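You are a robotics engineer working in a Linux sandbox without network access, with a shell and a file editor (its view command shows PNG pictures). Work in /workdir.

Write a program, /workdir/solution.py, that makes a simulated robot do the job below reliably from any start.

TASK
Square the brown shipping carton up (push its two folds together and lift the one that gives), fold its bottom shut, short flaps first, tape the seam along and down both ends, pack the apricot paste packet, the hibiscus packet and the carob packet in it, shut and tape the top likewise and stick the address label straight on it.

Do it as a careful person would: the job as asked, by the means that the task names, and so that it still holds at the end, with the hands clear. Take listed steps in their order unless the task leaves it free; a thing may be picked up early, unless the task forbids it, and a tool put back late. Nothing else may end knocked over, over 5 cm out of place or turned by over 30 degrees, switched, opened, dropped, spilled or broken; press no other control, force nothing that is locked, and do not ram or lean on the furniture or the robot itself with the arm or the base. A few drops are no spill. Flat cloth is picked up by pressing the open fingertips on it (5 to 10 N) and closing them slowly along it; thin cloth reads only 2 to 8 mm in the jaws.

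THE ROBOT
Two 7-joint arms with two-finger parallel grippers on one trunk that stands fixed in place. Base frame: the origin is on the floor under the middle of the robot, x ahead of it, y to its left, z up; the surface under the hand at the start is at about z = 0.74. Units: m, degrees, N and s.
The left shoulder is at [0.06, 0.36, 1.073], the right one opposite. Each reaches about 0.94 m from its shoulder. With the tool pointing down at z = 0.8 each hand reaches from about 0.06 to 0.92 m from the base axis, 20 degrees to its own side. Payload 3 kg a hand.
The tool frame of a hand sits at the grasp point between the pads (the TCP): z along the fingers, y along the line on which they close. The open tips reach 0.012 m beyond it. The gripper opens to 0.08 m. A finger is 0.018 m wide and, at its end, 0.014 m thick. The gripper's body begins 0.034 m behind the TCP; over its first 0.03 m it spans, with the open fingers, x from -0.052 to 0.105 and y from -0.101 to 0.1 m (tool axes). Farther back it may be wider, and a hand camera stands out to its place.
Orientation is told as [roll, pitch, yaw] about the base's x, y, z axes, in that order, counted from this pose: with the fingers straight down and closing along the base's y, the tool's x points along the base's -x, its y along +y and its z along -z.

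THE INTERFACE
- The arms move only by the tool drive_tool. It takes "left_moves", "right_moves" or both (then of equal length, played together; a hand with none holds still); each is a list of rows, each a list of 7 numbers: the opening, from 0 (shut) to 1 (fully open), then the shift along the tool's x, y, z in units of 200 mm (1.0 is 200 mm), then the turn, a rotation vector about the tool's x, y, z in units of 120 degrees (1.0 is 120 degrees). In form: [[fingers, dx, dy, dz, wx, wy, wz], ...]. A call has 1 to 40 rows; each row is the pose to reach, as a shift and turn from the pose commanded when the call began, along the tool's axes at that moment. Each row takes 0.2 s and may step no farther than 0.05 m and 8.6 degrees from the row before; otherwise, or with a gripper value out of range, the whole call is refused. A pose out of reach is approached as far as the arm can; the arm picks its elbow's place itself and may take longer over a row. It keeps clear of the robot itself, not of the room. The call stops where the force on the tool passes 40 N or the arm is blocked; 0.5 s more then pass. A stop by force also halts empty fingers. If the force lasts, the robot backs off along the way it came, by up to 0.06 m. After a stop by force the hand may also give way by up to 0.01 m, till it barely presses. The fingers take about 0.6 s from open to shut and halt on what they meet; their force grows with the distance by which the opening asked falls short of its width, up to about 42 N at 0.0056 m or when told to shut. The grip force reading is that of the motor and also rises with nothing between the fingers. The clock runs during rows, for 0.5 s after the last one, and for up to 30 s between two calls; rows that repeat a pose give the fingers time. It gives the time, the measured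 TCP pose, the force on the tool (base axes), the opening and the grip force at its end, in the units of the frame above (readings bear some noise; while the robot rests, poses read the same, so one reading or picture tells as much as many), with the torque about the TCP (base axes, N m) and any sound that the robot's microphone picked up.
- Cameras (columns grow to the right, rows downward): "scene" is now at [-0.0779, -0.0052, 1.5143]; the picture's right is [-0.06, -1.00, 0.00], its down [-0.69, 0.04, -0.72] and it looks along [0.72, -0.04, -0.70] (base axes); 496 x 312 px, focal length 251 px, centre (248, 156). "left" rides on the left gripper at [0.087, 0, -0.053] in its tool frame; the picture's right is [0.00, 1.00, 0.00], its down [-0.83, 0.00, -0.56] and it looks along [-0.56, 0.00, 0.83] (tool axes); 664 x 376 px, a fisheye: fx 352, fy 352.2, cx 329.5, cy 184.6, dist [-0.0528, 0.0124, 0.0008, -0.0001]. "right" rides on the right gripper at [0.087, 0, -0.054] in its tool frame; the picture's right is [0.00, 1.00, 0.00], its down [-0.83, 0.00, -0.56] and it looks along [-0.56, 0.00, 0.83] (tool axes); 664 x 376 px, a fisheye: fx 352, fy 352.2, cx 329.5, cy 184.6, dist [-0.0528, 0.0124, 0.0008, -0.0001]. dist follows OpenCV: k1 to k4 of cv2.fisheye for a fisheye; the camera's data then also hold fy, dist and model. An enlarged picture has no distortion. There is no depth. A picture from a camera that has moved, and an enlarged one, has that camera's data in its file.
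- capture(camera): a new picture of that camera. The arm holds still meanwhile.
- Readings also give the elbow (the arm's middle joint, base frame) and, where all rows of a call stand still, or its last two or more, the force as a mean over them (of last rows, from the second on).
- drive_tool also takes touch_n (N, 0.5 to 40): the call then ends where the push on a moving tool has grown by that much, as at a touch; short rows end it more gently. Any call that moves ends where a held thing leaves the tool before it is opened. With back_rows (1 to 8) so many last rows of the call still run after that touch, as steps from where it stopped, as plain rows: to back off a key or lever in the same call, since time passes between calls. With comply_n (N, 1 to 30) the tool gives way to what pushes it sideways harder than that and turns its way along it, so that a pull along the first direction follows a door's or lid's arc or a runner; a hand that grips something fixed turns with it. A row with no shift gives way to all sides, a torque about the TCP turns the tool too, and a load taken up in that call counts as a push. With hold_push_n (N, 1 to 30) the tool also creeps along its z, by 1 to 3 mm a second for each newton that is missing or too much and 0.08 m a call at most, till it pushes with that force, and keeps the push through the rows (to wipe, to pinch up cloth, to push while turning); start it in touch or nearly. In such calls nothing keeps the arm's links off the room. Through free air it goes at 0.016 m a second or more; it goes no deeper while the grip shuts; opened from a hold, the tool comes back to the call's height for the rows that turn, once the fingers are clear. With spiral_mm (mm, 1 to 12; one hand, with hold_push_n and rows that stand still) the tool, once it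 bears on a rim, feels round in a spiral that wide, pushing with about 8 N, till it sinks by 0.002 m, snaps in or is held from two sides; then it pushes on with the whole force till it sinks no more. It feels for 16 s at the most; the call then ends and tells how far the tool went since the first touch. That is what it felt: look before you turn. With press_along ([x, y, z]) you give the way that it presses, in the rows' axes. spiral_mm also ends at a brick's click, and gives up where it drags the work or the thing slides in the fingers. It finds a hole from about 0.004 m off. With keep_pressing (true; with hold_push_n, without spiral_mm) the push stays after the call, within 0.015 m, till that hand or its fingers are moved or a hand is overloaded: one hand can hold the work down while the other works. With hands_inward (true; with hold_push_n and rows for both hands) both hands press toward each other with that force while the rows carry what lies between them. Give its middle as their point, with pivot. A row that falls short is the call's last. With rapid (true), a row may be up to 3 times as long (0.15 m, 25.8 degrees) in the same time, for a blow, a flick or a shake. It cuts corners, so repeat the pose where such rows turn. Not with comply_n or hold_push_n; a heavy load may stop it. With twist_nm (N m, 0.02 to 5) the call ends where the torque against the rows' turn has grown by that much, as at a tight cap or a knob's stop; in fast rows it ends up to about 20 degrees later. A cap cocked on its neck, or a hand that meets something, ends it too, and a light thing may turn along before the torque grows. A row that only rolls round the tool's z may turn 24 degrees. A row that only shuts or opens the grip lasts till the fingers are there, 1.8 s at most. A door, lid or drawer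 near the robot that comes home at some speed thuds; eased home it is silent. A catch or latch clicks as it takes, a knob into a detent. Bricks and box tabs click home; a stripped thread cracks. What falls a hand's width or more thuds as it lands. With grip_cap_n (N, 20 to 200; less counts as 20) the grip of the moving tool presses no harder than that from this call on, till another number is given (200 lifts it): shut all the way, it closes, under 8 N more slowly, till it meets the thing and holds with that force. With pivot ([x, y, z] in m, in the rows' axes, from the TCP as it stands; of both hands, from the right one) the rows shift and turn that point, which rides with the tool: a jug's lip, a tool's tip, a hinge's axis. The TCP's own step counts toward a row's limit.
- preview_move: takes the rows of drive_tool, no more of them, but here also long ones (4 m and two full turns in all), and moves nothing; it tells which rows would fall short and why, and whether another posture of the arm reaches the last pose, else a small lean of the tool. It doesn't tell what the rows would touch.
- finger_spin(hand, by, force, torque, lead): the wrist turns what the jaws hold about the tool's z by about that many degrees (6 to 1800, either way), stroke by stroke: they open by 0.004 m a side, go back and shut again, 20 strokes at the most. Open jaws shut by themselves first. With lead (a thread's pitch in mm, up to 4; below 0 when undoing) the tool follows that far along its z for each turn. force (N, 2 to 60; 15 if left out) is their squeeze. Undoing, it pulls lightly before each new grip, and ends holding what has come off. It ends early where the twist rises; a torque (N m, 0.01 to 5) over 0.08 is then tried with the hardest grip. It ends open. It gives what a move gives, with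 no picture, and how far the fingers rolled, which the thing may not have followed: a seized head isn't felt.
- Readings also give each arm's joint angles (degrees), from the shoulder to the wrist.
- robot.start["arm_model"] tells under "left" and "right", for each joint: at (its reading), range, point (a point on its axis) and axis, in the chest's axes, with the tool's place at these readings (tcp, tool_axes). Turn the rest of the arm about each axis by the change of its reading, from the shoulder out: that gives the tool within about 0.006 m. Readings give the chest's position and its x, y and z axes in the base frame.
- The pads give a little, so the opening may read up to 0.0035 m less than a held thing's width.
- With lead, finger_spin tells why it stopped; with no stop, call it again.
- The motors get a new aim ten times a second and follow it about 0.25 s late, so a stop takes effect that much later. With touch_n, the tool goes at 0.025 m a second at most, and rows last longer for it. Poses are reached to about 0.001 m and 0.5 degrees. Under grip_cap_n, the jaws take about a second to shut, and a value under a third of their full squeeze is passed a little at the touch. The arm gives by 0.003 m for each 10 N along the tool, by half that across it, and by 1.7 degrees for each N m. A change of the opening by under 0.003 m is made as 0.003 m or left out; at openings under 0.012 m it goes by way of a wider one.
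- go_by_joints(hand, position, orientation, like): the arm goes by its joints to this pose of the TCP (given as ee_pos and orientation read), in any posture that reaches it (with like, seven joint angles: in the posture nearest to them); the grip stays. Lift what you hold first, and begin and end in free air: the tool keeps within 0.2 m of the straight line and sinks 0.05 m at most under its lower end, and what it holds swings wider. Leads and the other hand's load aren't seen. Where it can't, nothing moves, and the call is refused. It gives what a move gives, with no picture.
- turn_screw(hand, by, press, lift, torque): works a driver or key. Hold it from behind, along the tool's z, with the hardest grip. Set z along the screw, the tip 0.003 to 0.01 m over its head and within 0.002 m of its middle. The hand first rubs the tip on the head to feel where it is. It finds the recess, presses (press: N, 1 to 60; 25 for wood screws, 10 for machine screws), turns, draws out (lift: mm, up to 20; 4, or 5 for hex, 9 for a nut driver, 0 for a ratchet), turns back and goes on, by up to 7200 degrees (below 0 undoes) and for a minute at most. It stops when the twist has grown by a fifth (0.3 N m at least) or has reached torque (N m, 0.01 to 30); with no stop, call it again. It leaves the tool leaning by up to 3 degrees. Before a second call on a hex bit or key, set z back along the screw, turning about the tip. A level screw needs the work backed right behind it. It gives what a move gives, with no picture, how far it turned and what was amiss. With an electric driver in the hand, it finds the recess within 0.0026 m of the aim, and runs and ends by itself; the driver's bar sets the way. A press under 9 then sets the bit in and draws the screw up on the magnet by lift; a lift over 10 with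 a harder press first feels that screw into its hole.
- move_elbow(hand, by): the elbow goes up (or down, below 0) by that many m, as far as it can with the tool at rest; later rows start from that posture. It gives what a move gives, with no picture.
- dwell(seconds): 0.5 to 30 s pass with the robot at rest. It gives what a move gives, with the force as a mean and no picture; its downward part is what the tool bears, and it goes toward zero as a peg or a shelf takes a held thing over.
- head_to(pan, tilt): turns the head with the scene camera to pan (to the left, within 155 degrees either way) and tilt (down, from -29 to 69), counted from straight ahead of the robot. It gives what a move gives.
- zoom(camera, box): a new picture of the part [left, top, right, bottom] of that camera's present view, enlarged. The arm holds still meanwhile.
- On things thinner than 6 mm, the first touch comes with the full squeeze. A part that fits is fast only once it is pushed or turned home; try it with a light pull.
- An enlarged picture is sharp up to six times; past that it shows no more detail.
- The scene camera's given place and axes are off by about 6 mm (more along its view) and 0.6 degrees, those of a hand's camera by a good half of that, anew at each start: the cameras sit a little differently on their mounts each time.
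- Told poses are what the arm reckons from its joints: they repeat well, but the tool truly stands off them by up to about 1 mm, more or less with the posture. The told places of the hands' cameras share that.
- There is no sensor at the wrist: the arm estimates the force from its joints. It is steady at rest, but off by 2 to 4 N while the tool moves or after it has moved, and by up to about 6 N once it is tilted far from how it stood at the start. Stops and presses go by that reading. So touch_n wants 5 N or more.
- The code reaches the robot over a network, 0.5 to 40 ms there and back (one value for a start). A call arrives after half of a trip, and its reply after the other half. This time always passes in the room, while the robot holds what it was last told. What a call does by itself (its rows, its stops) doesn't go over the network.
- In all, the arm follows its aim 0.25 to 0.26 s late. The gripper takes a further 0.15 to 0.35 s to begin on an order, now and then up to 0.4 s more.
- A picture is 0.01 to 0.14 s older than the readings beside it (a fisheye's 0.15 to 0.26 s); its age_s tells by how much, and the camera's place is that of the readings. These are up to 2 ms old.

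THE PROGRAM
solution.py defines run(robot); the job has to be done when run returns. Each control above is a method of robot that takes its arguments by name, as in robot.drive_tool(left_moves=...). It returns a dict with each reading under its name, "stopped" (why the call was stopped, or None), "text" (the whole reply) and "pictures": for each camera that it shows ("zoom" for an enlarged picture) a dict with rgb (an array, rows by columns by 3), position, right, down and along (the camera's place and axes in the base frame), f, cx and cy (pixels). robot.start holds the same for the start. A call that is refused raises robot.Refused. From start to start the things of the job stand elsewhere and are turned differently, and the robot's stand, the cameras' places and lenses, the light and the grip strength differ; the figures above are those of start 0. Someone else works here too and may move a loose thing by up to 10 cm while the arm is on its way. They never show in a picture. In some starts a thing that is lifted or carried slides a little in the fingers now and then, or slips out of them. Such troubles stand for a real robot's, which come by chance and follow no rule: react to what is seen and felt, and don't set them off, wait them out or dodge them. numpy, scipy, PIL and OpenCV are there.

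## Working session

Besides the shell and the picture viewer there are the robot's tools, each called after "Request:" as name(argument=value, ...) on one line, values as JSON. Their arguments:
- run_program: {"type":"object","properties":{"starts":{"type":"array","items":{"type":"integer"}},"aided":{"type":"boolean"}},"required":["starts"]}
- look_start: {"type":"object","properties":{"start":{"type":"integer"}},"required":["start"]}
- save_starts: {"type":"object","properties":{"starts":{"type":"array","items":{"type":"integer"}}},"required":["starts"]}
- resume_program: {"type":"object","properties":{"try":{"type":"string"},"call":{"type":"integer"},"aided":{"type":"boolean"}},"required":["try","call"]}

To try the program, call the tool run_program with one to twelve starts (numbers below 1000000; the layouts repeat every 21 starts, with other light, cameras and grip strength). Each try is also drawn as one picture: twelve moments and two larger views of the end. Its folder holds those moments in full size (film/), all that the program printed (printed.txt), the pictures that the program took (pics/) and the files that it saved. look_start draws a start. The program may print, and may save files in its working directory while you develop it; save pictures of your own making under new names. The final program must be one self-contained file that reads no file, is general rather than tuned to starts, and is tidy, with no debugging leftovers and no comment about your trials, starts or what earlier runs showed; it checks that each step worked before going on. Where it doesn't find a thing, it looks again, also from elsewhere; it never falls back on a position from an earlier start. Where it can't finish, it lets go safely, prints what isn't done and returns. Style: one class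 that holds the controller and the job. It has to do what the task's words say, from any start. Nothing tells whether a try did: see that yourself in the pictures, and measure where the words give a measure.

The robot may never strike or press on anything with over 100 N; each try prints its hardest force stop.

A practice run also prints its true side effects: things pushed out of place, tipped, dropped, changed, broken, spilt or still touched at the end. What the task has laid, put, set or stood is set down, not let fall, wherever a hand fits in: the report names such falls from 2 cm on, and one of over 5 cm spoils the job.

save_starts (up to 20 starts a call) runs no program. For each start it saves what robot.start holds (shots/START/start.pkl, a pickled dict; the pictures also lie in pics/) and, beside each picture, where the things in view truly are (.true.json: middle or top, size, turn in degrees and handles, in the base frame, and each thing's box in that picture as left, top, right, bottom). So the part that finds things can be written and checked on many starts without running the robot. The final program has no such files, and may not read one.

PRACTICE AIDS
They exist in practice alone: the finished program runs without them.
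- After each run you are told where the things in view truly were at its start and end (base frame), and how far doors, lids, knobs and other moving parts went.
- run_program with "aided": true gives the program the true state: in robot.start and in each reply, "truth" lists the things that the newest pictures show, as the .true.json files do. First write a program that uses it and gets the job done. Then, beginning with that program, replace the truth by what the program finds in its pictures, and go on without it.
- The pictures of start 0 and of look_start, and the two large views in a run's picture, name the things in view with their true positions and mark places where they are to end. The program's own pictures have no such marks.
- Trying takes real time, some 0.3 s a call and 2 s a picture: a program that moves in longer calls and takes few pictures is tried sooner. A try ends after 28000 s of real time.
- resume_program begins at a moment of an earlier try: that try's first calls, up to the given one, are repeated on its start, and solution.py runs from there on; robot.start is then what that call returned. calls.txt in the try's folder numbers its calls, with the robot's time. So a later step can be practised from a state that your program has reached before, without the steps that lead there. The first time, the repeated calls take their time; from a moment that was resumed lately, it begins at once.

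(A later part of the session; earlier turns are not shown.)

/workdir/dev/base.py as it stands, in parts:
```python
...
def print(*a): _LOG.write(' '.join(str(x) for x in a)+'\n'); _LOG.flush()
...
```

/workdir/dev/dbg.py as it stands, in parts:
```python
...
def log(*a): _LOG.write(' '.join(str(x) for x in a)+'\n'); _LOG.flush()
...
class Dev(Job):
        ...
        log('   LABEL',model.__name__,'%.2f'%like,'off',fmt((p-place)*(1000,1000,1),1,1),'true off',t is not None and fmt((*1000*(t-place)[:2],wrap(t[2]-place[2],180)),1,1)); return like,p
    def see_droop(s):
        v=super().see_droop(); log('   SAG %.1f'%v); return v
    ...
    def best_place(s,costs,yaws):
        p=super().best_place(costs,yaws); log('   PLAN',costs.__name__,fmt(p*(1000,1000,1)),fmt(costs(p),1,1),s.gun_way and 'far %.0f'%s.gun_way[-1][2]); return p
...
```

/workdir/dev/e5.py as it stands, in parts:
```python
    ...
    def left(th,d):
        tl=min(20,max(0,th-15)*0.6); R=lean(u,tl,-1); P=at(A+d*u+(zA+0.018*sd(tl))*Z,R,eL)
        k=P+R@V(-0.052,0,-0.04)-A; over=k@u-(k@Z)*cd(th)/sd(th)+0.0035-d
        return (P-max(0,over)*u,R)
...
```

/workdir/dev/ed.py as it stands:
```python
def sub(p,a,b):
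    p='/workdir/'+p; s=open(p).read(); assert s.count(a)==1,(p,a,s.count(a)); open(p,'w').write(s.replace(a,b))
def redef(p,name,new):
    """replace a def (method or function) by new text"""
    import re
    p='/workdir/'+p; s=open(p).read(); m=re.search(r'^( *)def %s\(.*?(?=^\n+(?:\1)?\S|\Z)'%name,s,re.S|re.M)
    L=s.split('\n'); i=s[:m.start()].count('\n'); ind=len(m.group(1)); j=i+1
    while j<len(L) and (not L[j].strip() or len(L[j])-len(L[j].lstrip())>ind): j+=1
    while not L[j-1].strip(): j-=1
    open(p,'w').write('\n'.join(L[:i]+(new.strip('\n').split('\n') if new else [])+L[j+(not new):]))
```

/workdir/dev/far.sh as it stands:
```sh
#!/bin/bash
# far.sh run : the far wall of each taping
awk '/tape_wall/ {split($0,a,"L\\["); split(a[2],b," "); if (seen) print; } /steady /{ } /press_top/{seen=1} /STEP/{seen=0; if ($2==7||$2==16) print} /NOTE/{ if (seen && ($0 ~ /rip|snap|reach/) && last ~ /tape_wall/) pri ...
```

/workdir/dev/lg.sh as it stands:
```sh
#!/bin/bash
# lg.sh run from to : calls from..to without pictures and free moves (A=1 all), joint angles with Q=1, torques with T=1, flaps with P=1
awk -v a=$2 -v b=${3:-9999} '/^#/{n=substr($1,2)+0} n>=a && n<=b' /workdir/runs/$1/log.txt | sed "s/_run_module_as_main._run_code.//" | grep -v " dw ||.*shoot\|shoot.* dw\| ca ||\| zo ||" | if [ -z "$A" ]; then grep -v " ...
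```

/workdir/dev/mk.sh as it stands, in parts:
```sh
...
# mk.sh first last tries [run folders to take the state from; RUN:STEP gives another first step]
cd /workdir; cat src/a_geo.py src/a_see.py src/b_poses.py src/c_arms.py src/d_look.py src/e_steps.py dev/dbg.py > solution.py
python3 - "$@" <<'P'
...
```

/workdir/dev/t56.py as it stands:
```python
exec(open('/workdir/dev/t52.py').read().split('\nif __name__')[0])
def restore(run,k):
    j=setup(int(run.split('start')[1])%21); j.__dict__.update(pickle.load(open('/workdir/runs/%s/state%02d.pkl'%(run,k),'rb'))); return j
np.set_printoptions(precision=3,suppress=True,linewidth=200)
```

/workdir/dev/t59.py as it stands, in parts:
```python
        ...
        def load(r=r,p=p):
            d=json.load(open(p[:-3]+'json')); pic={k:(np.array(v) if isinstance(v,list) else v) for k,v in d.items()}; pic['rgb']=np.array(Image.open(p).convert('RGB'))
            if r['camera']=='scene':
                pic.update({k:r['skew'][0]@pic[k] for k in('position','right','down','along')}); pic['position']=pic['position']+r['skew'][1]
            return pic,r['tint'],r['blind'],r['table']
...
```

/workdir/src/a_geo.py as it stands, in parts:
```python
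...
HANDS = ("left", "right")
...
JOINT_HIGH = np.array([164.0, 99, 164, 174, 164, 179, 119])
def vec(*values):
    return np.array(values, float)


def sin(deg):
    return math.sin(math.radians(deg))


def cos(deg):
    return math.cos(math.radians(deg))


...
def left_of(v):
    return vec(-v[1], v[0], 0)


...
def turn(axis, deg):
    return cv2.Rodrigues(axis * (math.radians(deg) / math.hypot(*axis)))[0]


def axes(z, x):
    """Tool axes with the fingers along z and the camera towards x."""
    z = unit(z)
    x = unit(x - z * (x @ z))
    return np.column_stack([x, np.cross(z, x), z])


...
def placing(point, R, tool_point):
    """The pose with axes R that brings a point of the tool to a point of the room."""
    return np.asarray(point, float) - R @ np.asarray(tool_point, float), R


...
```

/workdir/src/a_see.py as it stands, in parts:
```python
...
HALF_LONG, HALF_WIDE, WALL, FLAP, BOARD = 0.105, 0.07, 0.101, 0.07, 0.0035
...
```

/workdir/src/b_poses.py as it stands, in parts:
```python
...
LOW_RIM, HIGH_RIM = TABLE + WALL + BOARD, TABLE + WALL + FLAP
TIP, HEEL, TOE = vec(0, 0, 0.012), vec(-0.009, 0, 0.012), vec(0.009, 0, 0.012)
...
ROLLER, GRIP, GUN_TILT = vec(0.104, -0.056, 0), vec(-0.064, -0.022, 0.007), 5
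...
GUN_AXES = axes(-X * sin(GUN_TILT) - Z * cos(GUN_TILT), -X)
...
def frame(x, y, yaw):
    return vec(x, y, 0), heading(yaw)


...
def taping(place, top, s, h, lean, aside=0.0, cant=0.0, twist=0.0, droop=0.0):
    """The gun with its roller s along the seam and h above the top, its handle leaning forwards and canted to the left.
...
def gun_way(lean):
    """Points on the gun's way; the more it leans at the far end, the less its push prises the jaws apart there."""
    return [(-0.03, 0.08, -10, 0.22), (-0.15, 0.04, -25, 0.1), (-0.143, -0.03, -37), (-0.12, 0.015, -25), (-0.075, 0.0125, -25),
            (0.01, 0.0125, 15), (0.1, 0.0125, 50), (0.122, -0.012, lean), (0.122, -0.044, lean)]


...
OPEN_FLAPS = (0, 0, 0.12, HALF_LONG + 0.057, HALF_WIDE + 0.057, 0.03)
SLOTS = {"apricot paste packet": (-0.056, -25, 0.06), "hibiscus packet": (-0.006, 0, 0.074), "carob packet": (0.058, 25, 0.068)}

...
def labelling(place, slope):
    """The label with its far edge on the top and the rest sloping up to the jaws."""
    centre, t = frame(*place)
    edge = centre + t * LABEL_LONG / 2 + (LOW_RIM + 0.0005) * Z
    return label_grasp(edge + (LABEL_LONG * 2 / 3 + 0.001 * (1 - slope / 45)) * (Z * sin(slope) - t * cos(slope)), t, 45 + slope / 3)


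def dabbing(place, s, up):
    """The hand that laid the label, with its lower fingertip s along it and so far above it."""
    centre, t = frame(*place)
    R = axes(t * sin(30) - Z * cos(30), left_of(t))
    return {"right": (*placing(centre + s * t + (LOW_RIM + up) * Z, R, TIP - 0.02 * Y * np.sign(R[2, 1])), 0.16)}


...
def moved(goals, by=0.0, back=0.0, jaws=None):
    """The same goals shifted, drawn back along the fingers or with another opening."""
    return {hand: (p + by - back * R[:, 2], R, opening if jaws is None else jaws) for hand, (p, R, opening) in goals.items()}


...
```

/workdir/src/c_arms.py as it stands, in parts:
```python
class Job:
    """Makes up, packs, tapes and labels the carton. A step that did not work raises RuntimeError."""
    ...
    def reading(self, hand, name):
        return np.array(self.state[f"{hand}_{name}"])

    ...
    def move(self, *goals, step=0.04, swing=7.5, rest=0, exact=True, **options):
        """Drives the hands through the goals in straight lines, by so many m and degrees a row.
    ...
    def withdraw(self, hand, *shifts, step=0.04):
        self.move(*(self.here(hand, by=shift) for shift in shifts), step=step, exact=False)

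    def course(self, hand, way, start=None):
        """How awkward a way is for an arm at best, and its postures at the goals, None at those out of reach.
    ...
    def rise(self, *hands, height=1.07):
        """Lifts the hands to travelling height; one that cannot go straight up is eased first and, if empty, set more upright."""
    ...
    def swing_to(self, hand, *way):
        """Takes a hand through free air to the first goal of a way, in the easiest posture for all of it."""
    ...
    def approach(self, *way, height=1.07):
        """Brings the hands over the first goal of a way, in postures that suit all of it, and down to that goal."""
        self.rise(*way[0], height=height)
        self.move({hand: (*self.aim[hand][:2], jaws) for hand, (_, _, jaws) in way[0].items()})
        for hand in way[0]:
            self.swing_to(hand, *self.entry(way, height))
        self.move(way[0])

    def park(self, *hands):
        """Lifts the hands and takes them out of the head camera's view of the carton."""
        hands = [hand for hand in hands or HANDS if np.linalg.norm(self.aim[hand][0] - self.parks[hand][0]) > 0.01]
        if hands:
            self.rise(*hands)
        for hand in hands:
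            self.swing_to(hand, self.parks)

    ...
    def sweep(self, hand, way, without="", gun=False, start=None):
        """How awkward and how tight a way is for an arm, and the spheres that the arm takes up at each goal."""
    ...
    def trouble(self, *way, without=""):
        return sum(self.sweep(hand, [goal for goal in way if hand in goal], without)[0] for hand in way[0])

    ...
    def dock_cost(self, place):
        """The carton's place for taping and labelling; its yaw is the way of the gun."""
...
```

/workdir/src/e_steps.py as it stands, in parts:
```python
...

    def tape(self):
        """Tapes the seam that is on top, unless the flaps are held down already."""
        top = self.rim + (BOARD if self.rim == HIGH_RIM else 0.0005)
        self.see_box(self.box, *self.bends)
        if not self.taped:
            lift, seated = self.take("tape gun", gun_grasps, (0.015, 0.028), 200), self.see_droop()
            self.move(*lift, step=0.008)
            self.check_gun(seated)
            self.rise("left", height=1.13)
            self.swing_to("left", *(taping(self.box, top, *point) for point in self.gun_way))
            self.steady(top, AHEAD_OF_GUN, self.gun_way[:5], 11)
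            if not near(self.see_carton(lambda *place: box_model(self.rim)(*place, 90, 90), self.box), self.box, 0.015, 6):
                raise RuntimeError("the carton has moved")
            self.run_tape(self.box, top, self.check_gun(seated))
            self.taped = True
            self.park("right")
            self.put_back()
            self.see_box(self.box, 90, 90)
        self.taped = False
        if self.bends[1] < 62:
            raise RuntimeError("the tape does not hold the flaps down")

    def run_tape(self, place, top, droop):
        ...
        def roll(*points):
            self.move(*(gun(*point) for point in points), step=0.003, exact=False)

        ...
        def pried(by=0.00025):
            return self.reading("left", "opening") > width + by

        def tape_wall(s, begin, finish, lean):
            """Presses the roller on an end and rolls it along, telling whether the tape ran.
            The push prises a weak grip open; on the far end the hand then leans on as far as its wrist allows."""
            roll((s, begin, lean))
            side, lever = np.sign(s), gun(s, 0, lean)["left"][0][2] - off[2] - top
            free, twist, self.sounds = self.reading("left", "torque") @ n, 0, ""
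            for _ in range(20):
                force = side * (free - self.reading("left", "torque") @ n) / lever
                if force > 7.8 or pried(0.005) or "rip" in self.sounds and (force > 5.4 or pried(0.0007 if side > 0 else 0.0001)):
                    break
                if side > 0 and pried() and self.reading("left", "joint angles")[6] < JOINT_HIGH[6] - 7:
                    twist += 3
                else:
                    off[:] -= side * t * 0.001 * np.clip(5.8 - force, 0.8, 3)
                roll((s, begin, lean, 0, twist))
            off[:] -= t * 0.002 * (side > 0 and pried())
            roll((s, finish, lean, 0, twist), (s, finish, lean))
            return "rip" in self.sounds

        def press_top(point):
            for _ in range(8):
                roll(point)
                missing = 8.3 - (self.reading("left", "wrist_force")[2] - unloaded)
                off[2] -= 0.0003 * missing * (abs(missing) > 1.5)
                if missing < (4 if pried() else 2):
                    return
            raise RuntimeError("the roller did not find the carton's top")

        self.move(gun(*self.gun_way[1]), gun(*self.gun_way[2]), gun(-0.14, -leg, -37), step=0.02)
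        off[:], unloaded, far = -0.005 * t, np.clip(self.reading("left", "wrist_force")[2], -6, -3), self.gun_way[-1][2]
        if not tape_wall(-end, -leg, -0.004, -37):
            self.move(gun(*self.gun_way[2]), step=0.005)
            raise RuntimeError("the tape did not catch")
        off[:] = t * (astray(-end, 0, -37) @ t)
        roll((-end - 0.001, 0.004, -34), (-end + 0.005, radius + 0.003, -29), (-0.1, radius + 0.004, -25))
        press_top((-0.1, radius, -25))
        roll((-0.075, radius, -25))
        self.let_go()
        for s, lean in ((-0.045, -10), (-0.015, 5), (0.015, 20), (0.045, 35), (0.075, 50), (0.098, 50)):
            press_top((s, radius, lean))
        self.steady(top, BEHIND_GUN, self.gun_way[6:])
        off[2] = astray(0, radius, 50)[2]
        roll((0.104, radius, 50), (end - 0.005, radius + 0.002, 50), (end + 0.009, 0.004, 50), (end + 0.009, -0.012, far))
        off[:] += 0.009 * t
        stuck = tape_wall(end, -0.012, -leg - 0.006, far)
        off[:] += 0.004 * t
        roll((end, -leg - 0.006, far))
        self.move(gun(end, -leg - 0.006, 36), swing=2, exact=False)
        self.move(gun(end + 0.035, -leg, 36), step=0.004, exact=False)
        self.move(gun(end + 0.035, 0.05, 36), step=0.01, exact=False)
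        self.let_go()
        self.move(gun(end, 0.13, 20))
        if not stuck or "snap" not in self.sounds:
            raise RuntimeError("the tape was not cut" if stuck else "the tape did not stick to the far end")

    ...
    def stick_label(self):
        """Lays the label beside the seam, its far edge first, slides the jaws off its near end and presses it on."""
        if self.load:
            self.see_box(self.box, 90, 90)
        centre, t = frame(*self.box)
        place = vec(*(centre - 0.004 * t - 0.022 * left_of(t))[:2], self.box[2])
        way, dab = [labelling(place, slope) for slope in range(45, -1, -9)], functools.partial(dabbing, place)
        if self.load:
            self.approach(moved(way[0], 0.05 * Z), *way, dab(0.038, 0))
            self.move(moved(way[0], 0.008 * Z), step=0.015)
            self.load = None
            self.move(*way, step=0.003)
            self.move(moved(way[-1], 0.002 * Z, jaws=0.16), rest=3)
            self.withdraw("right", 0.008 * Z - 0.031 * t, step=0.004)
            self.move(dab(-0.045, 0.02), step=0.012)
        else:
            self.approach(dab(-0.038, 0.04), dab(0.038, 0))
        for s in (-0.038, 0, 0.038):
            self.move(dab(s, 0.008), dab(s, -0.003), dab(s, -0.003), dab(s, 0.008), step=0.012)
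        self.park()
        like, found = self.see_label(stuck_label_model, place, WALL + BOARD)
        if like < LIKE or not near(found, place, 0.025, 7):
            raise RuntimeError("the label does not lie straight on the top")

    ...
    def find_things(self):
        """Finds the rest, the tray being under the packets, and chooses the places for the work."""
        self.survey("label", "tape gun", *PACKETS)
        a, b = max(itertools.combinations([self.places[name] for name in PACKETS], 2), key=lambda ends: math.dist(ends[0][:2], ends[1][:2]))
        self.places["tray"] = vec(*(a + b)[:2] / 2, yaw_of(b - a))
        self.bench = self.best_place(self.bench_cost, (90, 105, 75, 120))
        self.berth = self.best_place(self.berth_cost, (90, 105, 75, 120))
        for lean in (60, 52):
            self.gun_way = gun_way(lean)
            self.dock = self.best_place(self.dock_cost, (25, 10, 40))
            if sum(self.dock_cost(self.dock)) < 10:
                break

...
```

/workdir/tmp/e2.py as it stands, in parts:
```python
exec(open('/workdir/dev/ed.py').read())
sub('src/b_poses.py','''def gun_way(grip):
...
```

```bash
cd /workdir; python3 - <<'E'
exec(open('dev/ed.py').read())
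redef('src/b_poses.py','taping','''def taping(place, top, s, h, lean, cant=0.0, aside=0.0, droop=0.0):
    """The gun with its roller s along the seam and h above the top, its handle leaning forwards and canted to the left.
    The hand makes up for the gun's droop in the jaws."""
    centre, t = frame(*place)
    a, b = -Z * cos(lean) - t * sin(lean), -t * cos(lean) + Z * sin(lean)
    R = turn(t, -cant) @ np.column_stack([a, b, np.cross(a, b)])
    return {"left": (centre + s * t + aside * left_of(t) + (top + h) * Z + R @ (GRIP - ROLLER), R @ turn(Y, -droop) @ GUN_AXES, 0.0)}
''')
redef('src/b_poses.py','gun_way','''def gun_way(lean, cant=0):
    """Points on the gun's way. The more it leans at the far end, the less its push prises the jaws apart there;
    canting it leaves the wrist more room for that."""
    return [(-0.03, 0.08, -10, 0, 0.22), (-0.15, 0.04, -25, 0, 0.1), (-0.143, -0.03, -37), (-0.12, 0.015, -25), (-0.075, 0.0125, -25),
            (0.01, 0.0125, 15), (0.1, 0.0125, 50), (0.12, -0.012, lean, cant), (0.12, -0.044, lean, cant)]
''')
redef('src/b_poses.py','dabbing','''def dabbing(hand, place, s, up):
    """A hand with its lower fingertip s along the label and so far above it."""
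    centre, t = frame(*place)
    R = axes(t * sin(30) - Z * cos(30), left_of(t))
    return {hand: (*placing(centre + s * t + (LOW_RIM + up) * Z, R, TIP - 0.02 * Y * np.sign(R[2, 1])), 0.16)}
''')
E='src/e_steps.py'
sub(E,'''        way, dab = [labelling(place, slope) for slope in range(45, -1, -9)], functools.partial(dabbing, place)
        if self.load:
            self.approach(moved(way[0], 0.05 * Z), *way, dab(0.038, 0))
''','''        hand = min(HANDS, key=lambda hand: self.trouble(dabbing(hand, place, 0.038, 0)) + 2 * (hand == "left"))
        way, dab = [labelling(place, slope) for slope in range(45, -1, -9)], functools.partial(dabbing, hand, place)
        at_hand = self.load and hand == "right"
        if self.load:
            self.approach(moved(way[0], 0.05 * Z), *way, dabbing("right", place, 0.038 if at_hand else -0.045, 0))
''')
sub(E,'''            self.move(dab(-0.045, 0.02), step=0.012)
        else:
            self.approach(''','''            self.move(dabbing("right", place, -0.045, 0.02), step=0.012)
        if not at_hand:
            self.park()
            self.approach(''')
sub(E,'''            self.rise("left", height=1.13)
            self.swing_to("left", *(taping(self.box, top, *point) for point in self.gun_way))
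''','''            self.rise("left", height=1.13)
            self.gun_way = self.best_gun_way(top)
            self.swing_to("left", *(taping(self.box, top, *point) for point in self.gun_way))
''')
sub(E,'''    def tape(self):''','''    def best_gun_way(self, top):
        """The way that leans as far at the far end as the strength of the grip demands and the arm allows."""
        def cost(way):
            missing = max(0, wanted - way[-1][2])
            return self.sweep("left", [taping(self.box, top, *point) for point in way], gun=True)[0] + missing + 0.2 * way[-1][3]

        wanted = np.interp(self.reading("left", "grip_force"), (22.5, 25, 28, 32), (68, 64, 58, 52))
        return min((gun_way(lean, cant) for lean in range(50, 69, 2) for cant in (0, 4, 8) if lean < wanted + 2), key=cost)

    def tape(self):''')
s=open(E).read(); a=s.index('        def tape_wall('); b=s.index('        def press_top(')
s=s[:a]+'''        def tape_wall(s, begin, finish, lean, most, cant=0):
            """Presses the roller on an end and rolls it along, telling whether the tape ran.
            On the way in, the gun leans on towards most as far as the wrist allows. The push prises a weak grip open."""
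            roll((s, begin, lean, cant))
            side, free, self.sounds = np.sign(s), self.reading("left", "torque") @ n, ""
            for _ in range(20):
                force = side * (free - self.reading("left", "torque") @ n) / (self.aim["left"][0][2] - top - begin - off[2] + begin)
                if force > 7.8 or pried(0.004) or "rip" in self.sounds and (force > 5.4 or pried(0.0004 if side > 0 else 0.0001)):
                    break
                lean = min(most, lean + np.clip((JOINT_HIGH[6] - 2 - self.reading("left", "joint angles")[6]) / 1.5, -2, 3))
                off[:] -= side * t * 0.001 * np.clip(5.8 - force, 0.8, 3)
                roll((s, begin, lean, cant))
            off[:] -= t * 0.003 * (side > 0 and pried())
            roll((s, finish, lean, cant))
            return "rip" in self.sounds

'''.replace(' - top - begin - off[2] + begin)',' - off[2] - top - begin)')+s[b:]
open(E,'w').write(s)
sub(E,'''        off[:], unloaded, far = -0.005 * t, np.clip(self.reading("left", "wrist_force")[2], -6, -3), self.gun_way[-1][2]
        if not tape_wall(-end, -leg, -0.004, -37):''','''        off[:], unloaded = -0.005 * t, np.clip(self.reading("left", "wrist_force")[2], -6, -3)
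        if not tape_wall(-end, -leg, -0.004, -37, -37):''')
sub(E,'''        roll((0.104, radius, 50), (end - 0.005, radius + 0.002, 50), (end + 0.009, 0.004, 50), (end + 0.009, -0.012, far))
        off[:] += 0.009 * t
        stuck = tape_wall(end, -0.012, -leg - 0.006, far)
        off[:] += 0.004 * t
        roll((end, -leg - 0.006, far))
''','''        far, _, lean, cant = self.gun_way[-1]
        roll((0.104, radius, 50), (end - 0.005, radius + 0.002, 50), (end + 0.009, 0.004, 50), (end + 0.009, -0.012, max(50, lean - 7), cant))
        off[:] += 0.009 * t
        stuck = tape_wall(end, -0.012, -leg - 0.006, max(50, lean - 7), lean + 1, cant)
        off[:] += 0.004 * t
        self.withdraw("left", 0.004 * t, step=0.003)
'''.replace('far, _, lean, cant = self.gun_way[-1]','lean, cant = self.gun_way[-1][2:]'))
sub(E,'for lean in (60, 52):','for lean in (63, 52):')
sub(E,'if sum(self.dock_cost(self.dock)) < 10:','if sum(self.dock_cost(self.dock)) < 12:')
sub(E,'self.best_place(self.dock_cost, (25, 10, 40))','self.best_place(self.dock_cost, (27, 10))')
sub('dev/dbg.py','''    def see_droop(s):''','''    def best_gun_way(s,top):
        w=super().best_gun_way(top); log('   WAY',w[-1][2:],'grip %.1f'%s.reading('left','grip_force')); return w
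    def see_droop(s):''')
E
grep -n "lever\|force = side" src/e_steps.py; dev/mk.sh 0 99 3 2>/dev/null; cat > dev/t91.py <<'E'
exec(open('/workdir/dev/t56.py').read())
import re,time
for run in sys.argv[2:]:
  for k,top in ((7,HIGH_RIM+BOARD),(16,LOW_RIM)):
    try: j=restore(run,k)
    except FileNotFoundError: continue
    out=[]; t=time.time()
    for g,dy in ((22,0),(22,1.5),(26,0),(35,0)):
        j.state=dict(j.state,left_grip_force=g); b=j.box.copy(); j.box=b+dy*Z; w=Job.best_gun_way(j,top); tr=j.course('left',[taping(j.box,top,*x) for x in w])[1]; j.box=b
        out.append('g%d %s q3 %.0f/%.0f q5 %.0f q7 %.0f'%(g,w[-1][2:],tr[2][2],tr[7][2],tr[2][4],tr[7][6]))
    print(run[9:],k,np.round(j.box,3),' | '.join(out),'%.1f'%((time.time()-t)/4))
    if k==16:
        c,t=frame(*j.box); pl=vec(*(c-0.004*t-0.022*left_of(t))[:2],j.box[2]); print('    dab',[round(j.trouble(dabbing(h,pl,0.038,0)),1) for h in HANDS])
E
python3 dev/t91.py x 092_start{12,15,14,0,2,5,10,1,4,16}; n=$(grep "STEP 13" runs/092_start9/log.txt | head -1 | sed 's/.*at call \([0-9]*\).*/\1/'); Q=1 dev/lg.sh 092_start9 $n $((n+22)) | cut -c1-220
```

```text
326:                force = side * (free - self.reading("left", "torque") @ n) / (self.aim["left"][0][2] - off[2] - top - begin)
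#319 pack.withdraw L[657 -104 1014] F[0 0 1] o60.8 q[33 31 8 88 -18 44 -144] || C[586 -76 792] y75
STEP 13 pack the carob packet at call 319 t=644
#321 pack.take.reach_for.approach L[656 -104 1070] F[0 -0 -1] o68.0 q[32 28 9 85 -17 50 -146] || C[586 -76 792] y75
#323 pack.take.reach_for.approach L[685 217 853] F[2 0 -1] o68.0 q[13 43 0 85 -2 72 -3] || C[586 -76 792] y75
   SPOT carob packet 0.76 [675 227 170] err [4 -0 0]
#326 pack.take L[686 225 808] F[2 2 1] o68.0 q[12 47 -0 85 1 68 2] || C[586 -76 792] y75
#327 pack.take L[675 226 775] F[2 2 0] o68.0 q[12 49 0 88 1 64 2] || C[586 -76 792] y75
#328 pack.take L[675 227 775] F[2 3 1] o50.0 q[12 49 0 88 1 64 2] || C[586 -76 792] y75 HELD carob[-1 -0 13]g16 tilt0/15
#329 pack L[674 227 824] F[2 0 -3] o50.0 q[12 43 0 89 1 68 2] || C[586 -76 792] y75 HELD carob[-1 -0 13]g16 tilt0/15
   SEE model 0.72 [652 -95] [75 -54 -48] err [-3.8 -0.5 0.3]
#332 pack.approach L[675 226 980] F[0 1 -3] o50.0 q[12 32 0 84 1 84 2] || C[586 -76 792] y75 HELD carob[-1 0 13]g17 tilt0/15
#334 pack.approach L[674 -41 987] F[1 -1 0] o50.0 q[33 34 7 86 -42 58 -138] || C[586 -76 792] y75 HELD carob[-1 -0 13]g17 tilt25/29
#335 pack L[674 -41 887] F[1 -0 0] o50.0 q[34 42 6 88 -46 50 -131] || C[586 -76 792] y75 HELD carob[-1 -0 13]g16 tilt25/29
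#336 pack L[675 -42 826] F[-7 9 33] o49.7 q[34 48 4 86 -48 45 -128] || C[588 -77 792] y75 HELD carob[-1 -0 13]g20 tilt24/28
#337 pack L[676 -43 828] F[0 0 5] o60.5 q[34 48 5 86 -48 45 -128] || C[588 -77 792] y75
FAILED 13 RuntimeError('the left hand fell short of its goal') | move:698 < pack:1340 < f:1671
#338 BACK.wait dw || C[588 -77 792] y75
#339 BACK L[676 -43 828] F[0 0 5] o60.5 q[34 48 5 86 -48 45 -128] || C[588 -77 792] y75
#340 BACK L[661 -50 833] F[1 0 0] o60.8 q[35 47 5 87 -49 47 -126] || C[577 -82 792] y75Traceback (most recent call last):
  File "/workdir/dev/t91.py", line 9, in <module>
    j.state=dict(j.state,left_grip_force=g); b=j.box.copy(); j.box=b+dy*Z; w=Job.best_gun_way(j,top); tr=j.course('left',[taping(j.box,top,*x) for x in w])[1]; j.box=b
                                                                             ^^^^^^^^^^^^^^^^
AttributeError: type object 'Job' has no attribute 'best_gun_way'
```

```bash
cd /workdir; head -8 dev/t52.py | cut -c1-220; Q= dev/lg.sh 092_start9 292 356 | grep -v "reach_for\|SPOT" | cut -c1-190; python3 - <<'E'
import pickle,glob
for f in sorted(glob.glob('/workdir/runs/092_start9/shot3[0-6]*.pkl')):
    d=pickle.load(open(f,'rb')); print(f[-7:],d['where'][-30:],[(k[:5],v['centre'],v['yaw'],v['tilt']) for k,v in d['T'].items() if k.endswith('packet')])
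E
```

```text
exec(open('/workdir/dev/t50.py').read().split('\nif __name__')[0])
def room(j,way):
    o=[]
    for h in way[0]:
        c,tr=j.course(h,[g for g in way if h in g]); best=(9,)
        for k,(g,q) in enumerate(zip([g for g in way if h in g],tr)):
            b=spheres(h,q,g[h][2]) if q is not None else carried(PALM,*g[h][:2])
            for n,p in j.places.items():
#293 pack.approach L[648 -146 980] F[0 -0 -2] o51.8 || C[589 -70 792] y75 HELD apric[-0 0 9]g20 tilt25/29
#294 pack L[649 -146 881] F[0 1 -2] o51.8 || C[589 -70 792] y75 HELD apric[0 0 9]g20 tilt25/29
#295 pack L[648 -146 800] F[1 0 -2] o51.8 || C[588 -70 792] y75 HELD apric[-0 -0 9]g21 tilt25/29
#296 pack L[648 -146 801] F[-0 1 0] o60.8 || C[586 -76 792] y75
#297 pack.withdraw L[648 -146 850] F[1 0 0] o60.8 || C[586 -76 792] y75
#298 pack.withdraw L[648 -146 1000] F[0 -0 -0] o60.8 || C[586 -76 792] y75
STEP 12 pack the hibiscus packet at call 298 t=610
#306 pack.take L[700 310 812] F[0 2 -1] o68.0 || C[586 -76 792] y75
#307 pack.take L[688 312 778] F[2 1 0] o68.0 || C[586 -76 792] y75
#308 pack.take L[688 312 779] F[1 1 -1] o51.1 || C[586 -76 792] y75 HELD hibis[-3 0 15]g20 tilt0/15
#309 pack L[688 313 828] F[2 1 -3] o51.1 || C[586 -76 792] y75 HELD hibis[-3 -0 15]g20 tilt0/15
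   SEE model 0.80 [651 -95] [76 -53 -40] err [-4.6 -0.8 0.8]
#312 pack.approach L[689 311 981] F[1 1 -1] o51.1 || C[586 -76 792] y75 HELD hibis[-3 0 15]g21 tilt0/15
#314 pack.approach L[657 -104 994] F[-0 0 0] o51.1 || C[586 -76 792] y75 HELD hibis[-3 -0 15]g20 tilt1/15
#315 pack L[658 -104 894] F[1 -0 1] o51.1 || C[586 -76 792] y75 HELD hibis[-3 0 15]g20 tilt1/15
#316 pack L[658 -103 814] F[0 0 1] o51.1 || C[586 -76 792] y75 HELD hibis[-2 0 15]g20 tilt1/15
#317 pack L[658 -103 814] F[0 1 1] o61.2 || C[586 -76 792] y75
#318 pack.withdraw L[658 -103 864] F[-0 0 -0] o60.8 || C[586 -76 792] y75
#319 pack.withdraw L[657 -104 1014] F[0 0 1] o60.8 || C[586 -76 792] y75
STEP 13 pack the carob packet at call 319 t=644
#326 pack.take L[686 225 808] F[2 2 1] o68.0 || C[586 -76 792] y75
#327 pack.take L[675 226 775] F[2 2 0] o68.0 || C[586 -76 792] y75
#328 pack.take L[675 227 775] F[2 3 1] o50.0 || C[586 -76 792] y75 HELD carob[-1 -0 13]g16 tilt0/15
#329 pack L[674 227 824] F[2 0 -3] o50.0 || C[586 -76 792] y75 HELD carob[-1 -0 13]g16 tilt0/15
   SEE model 0.72 [652 -95] [75 -54 -48] err [-3.8 -0.5 0.3]
#332 pack.approach L[675 226 980] F[0 1 -3] o50.0 || C[586 -76 792] y75 HELD carob[-1 0 13]g17 tilt0/15
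#334 pack.approach L[674 -41 987] F[1 -1 0] o50.0 || C[586 -76 792] y75 HELD carob[-1 -0 13]g17 tilt25/29
#335 pack L[674 -41 887] F[1 -0 0] o50.0 || C[586 -76 792] y75 HELD carob[-1 -0 13]g16 tilt25/29
#336 pack L[675 -42 826] F[-7 9 33] o49.7 || C[588 -77 792] y75 HELD carob[-1 -0 13]g20 tilt24/28
#337 pack L[676 -43 828] F[0 0 5] o60.5 || C[588 -77 792] y75
FAILED 13 RuntimeError('the left hand fell short of its goal') | move:698 < pack:1340 < f:1671
#338 BACK.wait dw || C[588 -77 792] y75
#339 BACK L[676 -43 828] F[0 0 5] o60.5 || C[588 -77 792] y75
#340 BACK L[661 -50 833] F[1 0 0] o60.8 || C[577 -82 792] y75
STEP 13 pack the carob packet at call 343 t=687
STEP 14 fold the top's short flaps at call 343 t=687
   SEE model 0.72 [642 -101] [76 -53 -42] err [-4.1 -0.7 0.8]
#345 fold_short_flaps.bring.approach L[466 468 1123] F[1 1 1] o64.1 || C[577 -82 792] y75
#347 fold_short_flaps.bring.approach L[517 -71 928] F[0 0 1] o64.1 || C[577 -82 792] y75
#348 fold_short_flaps.bring L[549 -78 895] F[1 0 1] o64.1 || C[577 -82 792] y75
#349 fold_short_flaps.bring L[550 -79 897] F[1 -1 3] o3.2 || C[577 -82 792] y76
#350 fold_short_flaps.bring L[560 -66 897] F[-2 -2 5] o3.2 || C[587 -67 792] y79
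#351 fold_short_flaps.bring L[560 -66 895] F[-0 -0 1] o47.9 || C[587 -67 792] y79
#352 fold_short_flaps.bring L[536 -61 950] F[0 0 1] o47.9 || C[587 -67 792] y79
   SEE model 0.74 [654 -83] [79 -54 -48] err [-3.3 -2.4 0.2]
#356 fold_short_flaps.approach L[466 469 1123] F[-0 1 -0] o15.8 | R[474 -433 1123] F[0 -1 -0] o16.6 || C[587 -67 792] y79
305.pkl empt.pack.take.reach_for.shoot [('apric', [0.65, -0.153, 0.762], 166.0, 0), ('hibis', [0.686, 0.311, 0.764], -10.0, 0), ('carob', [0.671, 0.227, 0.762], -10.0, 0)]
311.pkl ox.see_carton.see_carton.shoot [('apric', [0.65, -0.153, 0.762], 166.0, 0), ('hibis', [0.686, 0.312, 0.966], -10.0, 0), ('carob', [0.671, 0.227, 0.762], -10.0, 0)]
325.pkl empt.pack.take.reach_for.shoot [('apric', [0.65, -0.153, 0.762], 166.0, 0), ('hibis', [0.669, -0.073, 0.772], 165.0, 84), ('carob', [0.671, 0.227, 0.762], -10.0, 0)]
331.pkl ox.see_carton.see_carton.shoot [('apric', [0.65, -0.153, 0.762], 166.0, 0), ('hibis', [0.669, -0.073, 0.772], 165.0, 84), ('carob', [0.671, 0.227, 0.967], -10.0, 0)]
344.pkl ox.see_carton.see_carton.shoot [('apric', [0.641, -0.159, 0.762], 166.0, 0), ('hibis', [0.659, -0.08, 0.771], 165.0, 85), ('carob', [0.673, -0.033, 0.765], 166.0, 0)]
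355.pkl ox.see_carton.see_carton.shoot [('apric', [0.655, -0.141, 0.762], 169.0, 0), ('hibis', [0.669, -0.062, 0.771], 169.0, 85), ('carob', [0.68, -0.013, 0.765], 169.0, 0)]
367.pkl ox.see_carton.see_carton.shoot [('apric', [0.655, -0.145, 0.762], 170.0, 0), ('hibis', [0.668, -0.066, 0.771], 169.0, 85), ('carob', [0.68, -0.017, 0.765], 170.0, 0)]
368.pkl ox.see_carton.see_carton.shoot [('apric', [0.655, -0.145, 0.762], 170.0, 0), ('hibis', [0.668, -0.066, 0.771], 169.0, 85), ('carob', [0.68, -0.017, 0.765], 170.0, 0)]
```

```bash
cd /workdir; head -3 dev/t50.py | cut -c1-250; cat > dev/t92.py <<'E'
import pickle,glob,sys,numpy as np
for run in sorted(glob.glob('/workdir/runs/%s*'%sys.argv[1])):
    out=[]
    for k,name in ((11,'apricot paste packet'),(12,'hibiscus packet'),(13,'carob packet')):
        try: n=pickle.load(open(run+'/state%02d.pkl'%(k+1),'rb'))['n']
        except FileNotFoundError: continue
        f=[f for f in sorted(glob.glob(run+'/shot*.pkl')) if int(f[-7:-4])>n and 'see_carton' in pickle.load(open(f,'rb'))['where']][0]
        d=pickle.load(open(f,'rb')); T=d['T']; b=d['box']; c=np.array(T['C']['centre'][:2]); y=np.radians(b[2]+((T['C']['yaw']-b[2]+90)%180-90)); u=np.array([np.cos(y),np.sin(y)]); nn=np.array([-u[1],u[0]])
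        c=c+nn*0.0718*np.sign(nn@(b[:2]-c)); p=np.array(T[name]['centre']); out.append('%s %4.0f %4.0f z%3.0f t%2d'%(name[:3],1000*(p[:2]-c)@u,1000*(p[:2]-c)@nn,1000*p[2]-740,T[name]['tilt']))
    if out: print(run[-11:],' | '.join(out),T[name]['size'])
E
python3 dev/t92.py 092; grep -n "^PACKETS" -A2 src/a_see.py | cut -c1-220
```

```text
exec(open('/workdir/dev/t21.py').read().split('\nif __name__')[0])
def canvas(j,S=420):
    front,ahead=frame(*j.table); side=left_of(ahead)
/092_start0 apr  -69   -4 z 22 t 0 | hib  -12   -2 z 25 t 4 | car   58   -1 z 25 t 0 [0.09, 0.05, 0.036]
/092_start1 apr  -66   -7 z 22 t 0 | hib  -11   -5 z 24 t 0 | car   61   -8 z 25 t 0 [0.09, 0.05, 0.036]
092_start10 apr  -62   -3 z 22 t 0 | hib   -5   -0 z 25 t 4 | car   70    1 z 25 t 0 [0.09, 0.05, 0.036]
092_start14 apr  -66    3 z 22 t 0 | hib   -7   -0 z 24 t 0 | car   60   -1 z 25 t 0 [0.09, 0.05, 0.036]
092_start15 apr  -62   -7 z 22 t 0 | hib   -8   -6 z 26 t 4 | car   66  -11 z 25 t 0 [0.09, 0.05, 0.036]
092_start16 apr  -65   -4 z 22 t 0 | hib   -8   -7 z 25 t 3 | car   63   -6 z 25 t 0 [0.09, 0.05, 0.036]
092_start18 apr  -61   -6 z 22 t 0 | hib   -4   -6 z 25 t 4 | car   69   -2 z 25 t 0 [0.09, 0.05, 0.036]
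/092_start2 apr  -69   -9 z 22 t 0 | hib  -11   -5 z 25 t 4 | car   62   -7 z 25 t 0 [0.09, 0.05, 0.036]
/092_start4 apr  -68   -8 z 22 t 0 | hib  -10   -8 z 25 t 4 | car   61   -7 z 25 t 0 [0.09, 0.05, 0.036]
/092_start5 apr  -59   -9 z 22 t 0 | hib    2   -4 z 24 t 0 | car   66   -7 z 25 t 0 [0.09, 0.05, 0.036]
/092_start9 apr  -58  -10 z 22 t 0 | hib   24   -8 z 32 t84 | car   72   -8 z 25 t 0 [0.09, 0.05, 0.036]
223:PACKETS = {"apricot paste packet": ("amber", 0.112, 0.052, 0.03), "hibiscus packet": ("crimson", 0.1, 0.052, 0.04),
224-           "carob packet": ("cocoa", 0.09, 0.05, 0.036)}
225-
```

```bash
cd /workdir; sed -i 's/"hibiscus packet": (-0.006, 0, 0.074)/"hibiscus packet": (0.0, 0, 0.074)/' src/b_poses.py; head -5 dev/t21.py | cut -c1-250; grep -n "def setup" -A4 dev/t21.py | cut -c1-200;  dev/mk.sh 0 99 3 2>/dev/null; sed -i "1a exec('class Job2(Job):'+open('/workdir/src/e_steps.py').read())" dev/t91.py; sed -i 's/Job.best_gun_way/Job2.best_gun_way/' dev/t91.py; python3 dev/t91.py x 092_start{12,15,14,0,2,5,10,1,4,16}
```

```text
exec(open('/workdir/dev/t20.py').read().split("if __name__")[0])
exec(open('/workdir/src/b_poses.py').read()); exec(open('/workdir/src/c_arms.py').read())
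TAB={0:(0,.555,.545),1:(45,.54,.475),2:(0,.556,.598),3:(0,.555,.529),4:(45,.545,.478),5:(0,.605,.58),6:(0,.544,.532),7:(0,.55,.545),8:(0,.543,.54),9:(0,.555,.635),10:(0,.559,.535),11:(0,.555,.538),12:(0,.533,.63),13:(0,.538,.584),14:(0,.557,.632),15:
class R0:
    def __init__(s,n): s.start=pickle.load(open(f'/workdir/shots/{n}/start.pkl','rb'))
6:def setup(s):
7-    j=Job(R0(s)); a,F,L=TAB[s]; f=heading(a); j.table=vec(*(F*f+(L-0.625)*left_of(f))[:2],a); T=alltruth(s)
8-    for k in (s+21,s+42):
9-        if k in STARTS: T={**alltruth(k),**T}
10-    for n in THINGS:
12 7 [ 0.691 -0.011 24.619] g22 (64, 8) q3 12/15 q5 154 q7 114 | g22 (66, 8) q3 22/16 q5 156 q7 114 | g26 (62, 8) q3 12/-4 q5 154 q7 114 | g35 (52, 0) q3 12/11 q5 154 q7 105 0.2
15 7 [ 0.686 -0.038 24.78 ] g22 (68, 8) q3 20/28 q5 156 q7 117 | g22 (68, 8) q3 37/27 q5 157 q7 114 | g26 (62, 0) q3 20/11 q5 156 q7 117 | g35 (52, 0) q3 33/2 q5 155 q7 105 0.2
15 16 [ 0.682 -0.034 23.398] g22 (62, 0) q3 38/-4 q5 149 q7 117 | g22 (64, 0) q3 2/-3 q5 158 q7 117 | g26 (62, 0) q3 38/-4 q5 149 q7 117 | g35 (52, 0) q3 38/2 q5 149 q7 102 0.2
    dab [np.float64(0.1), np.float64(0.6)]
14 7 [ 0.689 -0.013 24.39 ] g22 (66, 8) q3 12/11 q5 154 q7 117 | g22 (68, 8) q3 22/12 q5 156 q7 117 | g26 (62, 4) q3 12/-8 q5 154 q7 117 | g35 (52, 0) q3 12/9 q5 154 q7 105 0.2
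14 16 [ 0.685 -0.012 24.567] g22 (66, 4) q3 31/2 q5 150 q7 117 | g22 (68, 4) q3 1/4 q5 158 q7 117 | g26 (62, 0) q3 31/3 q5 150 q7 114 | g35 (52, 0) q3 31/15 q5 150 q7 99 0.2
    dab [np.float64(0.1), np.float64(0.6)]
0 7 [ 0.682 -0.033 23.609] g22 (66, 8) q3 25/8 q5 154 q7 117 | g22 (68, 8) q3 19/9 q5 157 q7 117 | g26 (62, 4) q3 25/13 q5 154 q7 114 | g35 (52, 0) q3 25/7 q5 154 q7 105 0.2
0 16 [ 0.68  -0.032 24.021] g22 (62, 0) q3 37/3 q5 150 q7 114 | g22 (64, 0) q3 19/5 q5 156 q7 114 | g26 (62, 0) q3 37/3 q5 150 q7 114 | g35 (52, 0) q3 37/13 q5 150 q7 99 0.1
    dab [np.float64(0.1), np.float64(0.6)]
2 7 [ 0.7   -0.004 23.818] g22 (62, 8) q3 20/-3 q5 150 q7 117 | g22 (64, 8) q3 13/-1 q5 153 q7 117 | g26 (62, 8) q3 20/-3 q5 150 q7 117 | g35 (52, 0) q3 20/-13 q5 150 q7 111 0.2
2 16 [ 0.694 -0.015 23.619] g22 (60, 4) q3 26/-7 q5 149 q7 114 | g22 (62, 4) q3 38/-5 q5 149 q7 114 | g26 (60, 4) q3 26/-7 q5 149 q7 114 | g35 (52, 0) q3 26/-5 q5 149 q7 105 0.2
    dab [np.float64(0.1), np.float64(0.5)]
5 7 [ 0.711  0.017 25.341] g22 (62, 8) q3 2/1 q5 151 q7 117 | g22 (64, 8) q3 15/3 q5 153 q7 117 | g26 (62, 8) q3 2/1 q5 151 q7 117 | g35 (52, 0) q3 2/-11 q5 151 q7 111 0.1
5 16 [ 0.711  0.021 24.194] g22 (56, 4) q3 38/-2 q5 142 q7 111 | g22 (58, 4) q3 42/1 q5 144 q7 111 | g26 (56, 4) q3 38/-2 q5 142 q7 111 | g35 (52, 0) q3 38/-4 q5 142 q7 108 0.1
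    dab [np.float64(0.0), np.float64(0.3)]
10 7 [ 0.679 -0.034 22.873] g22 (66, 8) q3 28/11 q5 153 q7 117 | g22 (68, 8) q3 21/12 q5 156 q7 117 | g26 (62, 4) q3 28/-7 q5 153 q7 117 | g35 (52, 0) q3 28/10 q5 153 q7 105 0.2
10 16 [ 0.678 -0.032 21.785] g22 (60, 4) q3 16/6 q5 151 q7 111 | g22 (62, 0) q3 38/10 q5 149 q7 114 | g26 (60, 4) q3 16/6 q5 151 q7 111 | g35 (52, 0) q3 16/-10 q5 151 q7 105 0.2
    dab [np.float64(0.1), np.float64(0.7)]
1 7 [ 0.621  0.299 10.216] g22 (54, 0) q3 -54/-24 q5 72 q7 117 | g22 (56, 0) q3 42/11 q5 81 q7 117 | g26 (54, 0) q3 -54/-24 q5 72 q7 117 | g35 (52, 0) q3 -54/-40 q5 72 q7 117 0.1
1 16 [0.611 0.309 9.179] g22 (58, 0) q3 35/15 q5 67 q7 117 | g22 (58, 0) q3 -58/-24 q5 79 q7 117 | g26 (58, 0) q3 35/15 q5 67 q7 117 | g35 (52, 0) q3 35/48 q5 67 q7 114 0.1
    dab [np.float64(0.4), np.float64(61.0)]
4 7 [0.619 0.306 9.1  ] g22 (54, 0) q3 -55/-17 q5 69 q7 117 | g22 (54, 0) q3 34/32 q5 76 q7 117 | g26 (54, 0) q3 -55/-17 q5 69 q7 117 | g35 (52, 0) q3 -55/-37 q5 69 q7 117 0.2
4 16 [0.613 0.308 7.099] g22 (56, 0) q3 -53/-22 q5 73 q7 117 | g22 (56, 0) q3 -56/-31 q5 76 q7 117 | g26 (56, 0) q3 -53/-22 q5 73 q7 117 | g35 (52, 0) q3 -53/-50 q5 73 q7 117 0.1
    dab [np.float64(0.6), np.float64(61.0)]
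16 7 [0.614 0.323 5.052] g22 (52, 0) q3 -73/-17 q5 60 q7 117 | g22 (52, 0) q3 -66/-28 q5 62 q7 117 | g26 (52, 0) q3 -73/-17 q5 60 q7 117 | g35 (52, 0) q3 -73/-17 q5 60 q7 117 0.2
16 16 [0.603 0.326 5.383] g22 (56, 0) q3 14/19 q5 60 q7 117 | g22 (56, 0) q3 -60/-30 q5 71 q7 117 | g26 (56, 0) q3 14/19 q5 60 q7 117 | g35 (52, 0) q3 14/38 q5 60 q7 114 0.2
    dab [np.float64(0.7), np.float64(62.0)]
```

```bash
cd /workdir; for r in 092_start1 092_start4 092_start16; do echo == $r; dev/far.sh $r | awk '{print $1,$2,$3,$4,$(NF-4),$(NF-3),$NF}' | sed 's/L\[//; s/\]//g' | cut -c1-60 | awk '/STEP/{print;next} /NOTE/{printf " RIP"; next} {printf " | %s %s %s", $2,$5,$6}'; echo; done
```

```text
== 092_start1
STEP 7 tape the bottom at t=492
 | 859 o22.0 q7[115 | 856 o22.0 q7[114 | 853 o22.0 q7[114 | 850 o22.0 q7[114 | 848 o22.0 q7[112 | 846 o22.3 q7[112 RIP | 846 o23.2 q7[114 | 843 o23.6 q7[110 RIPSTEP 16 tape the top at t=1064
 | 852 o22.0 q7[111 | 850 o22.0 q7[111 | 847 o22.0 q7[110 | 844 o22.0 q7[109 | 841 o22.0 q7[109 | 839 o22.3 q7[108 RIP | 839 o22.9 q7[110 | 836 o23.2 q7[107 RIP
== 092_start4
STEP 7 tape the bottom at t=314
 | 854 o21.9 q7[117 | 852 o21.9 q7[117 | 849 o21.9 q7[117 | 846 o21.9 q7[116 | 844 o22.1 q7[115 RIP | 842 o22.3 q7[115 | 840 o22.6 q7[114 | 838 o22.8 q7[114 RIP | 836 o23.0 q7[112 RIPSTEP 16 tape the top at t=871
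 | 854 o21.9 q7[114 | 852 o21.9 q7[113 | 849 o21.9 q7[112 | 846 o21.9 q7[112 | 844 o21.9 q7[110 | 842 o22.3 q7[110 | 842 o23.0 q7[112 RIP | 839 o23.3 q7[109 RIP
== 092_start16
STEP 7 tape the bottom at t=310
 | 845 o21.8 q7[119 RIP | 845 o21.8 q7[119 RIP | 845 o21.8 q7[119 RIP | 845 o21.8 q7[118 RIP | 844 o22.1 q7[118 | 842 o22.1 q7[117 | 839 o22.6 q7[116 | 836 o22.6 q7[116 | 835 o22.9 q7[116 | 833 o23.1 q7[115 | 831 o23.4 q7[114 RIP | 830 o23.4 q7[112STEP 16 tape the top at t=878
 | 847 o21.8 q7[116 | 844 o21.8 q7[115 | 840 o21.8 q7[114 | 839 o21.8 q7[113 | 837 o22.1 q7[112 | 836 o22.9 q7[114 | 834 o23.1 q7[114 RIP | 831 o23.4 q7[111 RIP
```

```bash
cd /workdir; python3 - <<'E'
exec(open('dev/ed.py').read())
E='src/e_steps.py'
sub(E,'''                lean = min(most, lean + np.clip((JOINT_HIGH[6] - 2 - self.reading("left", "joint angles")[6]) / 1.5, -2, 3))
''','''                room = JOINT_HIGH[6] - 2 - self.reading("left", "joint angles")[6]
                lean = min(most + 4 * (side > 0 and pried(0.0001)), lean + np.clip(room / 1.5, -2, 3))
''')
sub(E,'max(50, lean - 7), lean + 1, cant)','max(50, lean - 7), lean, cant)')
sub(E,'''            On the way in, the gun leans on towards most as far as the wrist allows. The push prises a weak grip open."""''','''            On the way in, the gun leans on to most as far as the wrist allows, and farther if the push prises the jaws open."""''')
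E
dev/mk.sh 0 99 3; sed -n 312,372p src/e_steps.py
```

```text
        def astray(*point):
            """How far the roller really stands from a point."""
            (p, R), (p0, R0, _) = self.pose("left"), taping(place, top, *point, droop=droop)["left"]
            return p - p0 + (R - R0) @ GUN_AXES.T @ (ROLLER - GRIP)

        def pried(by=0.00025):
            return self.reading("left", "opening") > width + by

        def tape_wall(s, begin, finish, lean, most, cant=0):
            """Presses the roller on an end and rolls it along, telling whether the tape ran.
            On the way in, the gun leans on to most as far as the wrist allows, and farther if the push prises the jaws open."""
            roll((s, begin, lean, cant))
            side, free, self.sounds = np.sign(s), self.reading("left", "torque") @ n, ""
            for _ in range(20):
                force = side * (free - self.reading("left", "torque") @ n) / (self.aim["left"][0][2] - off[2] - top - begin)
                if force > 7.8 or pried(0.004) or "rip" in self.sounds and (force > 5.4 or pried(0.0004 if side > 0 else 0.0001)):
                    break
                room = JOINT_HIGH[6] - 2 - self.reading("left", "joint angles")[6]
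                lean = min(most + 4 * (side > 0 and pried(0.0001)), lean + np.clip(room / 1.5, -2, 3))
                off[:] -= side * t * 0.001 * np.clip(5.8 - force, 0.8, 3)
                roll((s, begin, lean, cant))
            off[:] -= t * 0.003 * (side > 0 and pried())
            roll((s, finish, lean, cant))
            return "rip" in self.sounds

        def press_top(point):
            for _ in range(8):
                roll(point)
                missing = 8.3 - (self.reading("left", "wrist_force")[2] - unloaded)
                off[2] -= 0.0003 * missing * (abs(missing) > 1.5)
                if missing < (4 if pried() else 2):
                    return
            raise RuntimeError("the roller did not find the carton's top")

        self.move(gun(*self.gun_way[1]), gun(*self.gun_way[2]), gun(-0.14, -leg, -37), step=0.02)
        off[:], unloaded = -0.005 * t, np.clip(self.reading("left", "wrist_force")[2], -6, -3)
        if not tape_wall(-end, -leg, -0.004, -37, -37):
            self.move(gun(*self.gun_way[2]), step=0.005)
            raise RuntimeError("the tape did not catch")
        off[:] = t * (astray(-end, 0, -37) @ t)
        roll((-end - 0.001, 0.004, -34), (-end + 0.005, radius + 0.003, -29), (-0.1, radius + 0.004, -25))
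        press_top((-0.1, radius, -25))
        roll((-0.075, radius, -25))
        self.let_go()
        for s, lean in ((-0.045, -10), (-0.015, 5), (0.015, 20), (0.045, 35), (0.075, 50), (0.098, 50)):
            press_top((s, radius, lean))
        self.steady(top, BEHIND_GUN, self.gun_way[6:])
        off[2] = astray(0, radius, 50)[2]
        lean, cant = self.gun_way[-1][2:]
        roll((0.104, radius, 50), (end - 0.005, radius + 0.002, 50), (end + 0.009, 0.004, 50), (end + 0.009, -0.012, max(50, lean - 7), cant))
        off[:] += 0.009 * t
        stuck = tape_wall(end, -0.012, -leg - 0.006, max(50, lean - 7), lean, cant)
        off[:] += 0.004 * t
        self.withdraw("left", 0.004 * t, step=0.003)
        self.move(gun(end, -leg - 0.006, 36), swing=2, exact=False)
        self.move(gun(end + 0.035, -leg, 36), step=0.004, exact=False)
        self.move(gun(end + 0.035, 0.05, 36), step=0.01, exact=False)
        self.let_go()
        self.move(gun(end, 0.13, 20))
        if not stuck or "snap" not in self.sounds:
            raise RuntimeError("the tape was not cut" if stuck else "the tape did not stick to the far end")
```

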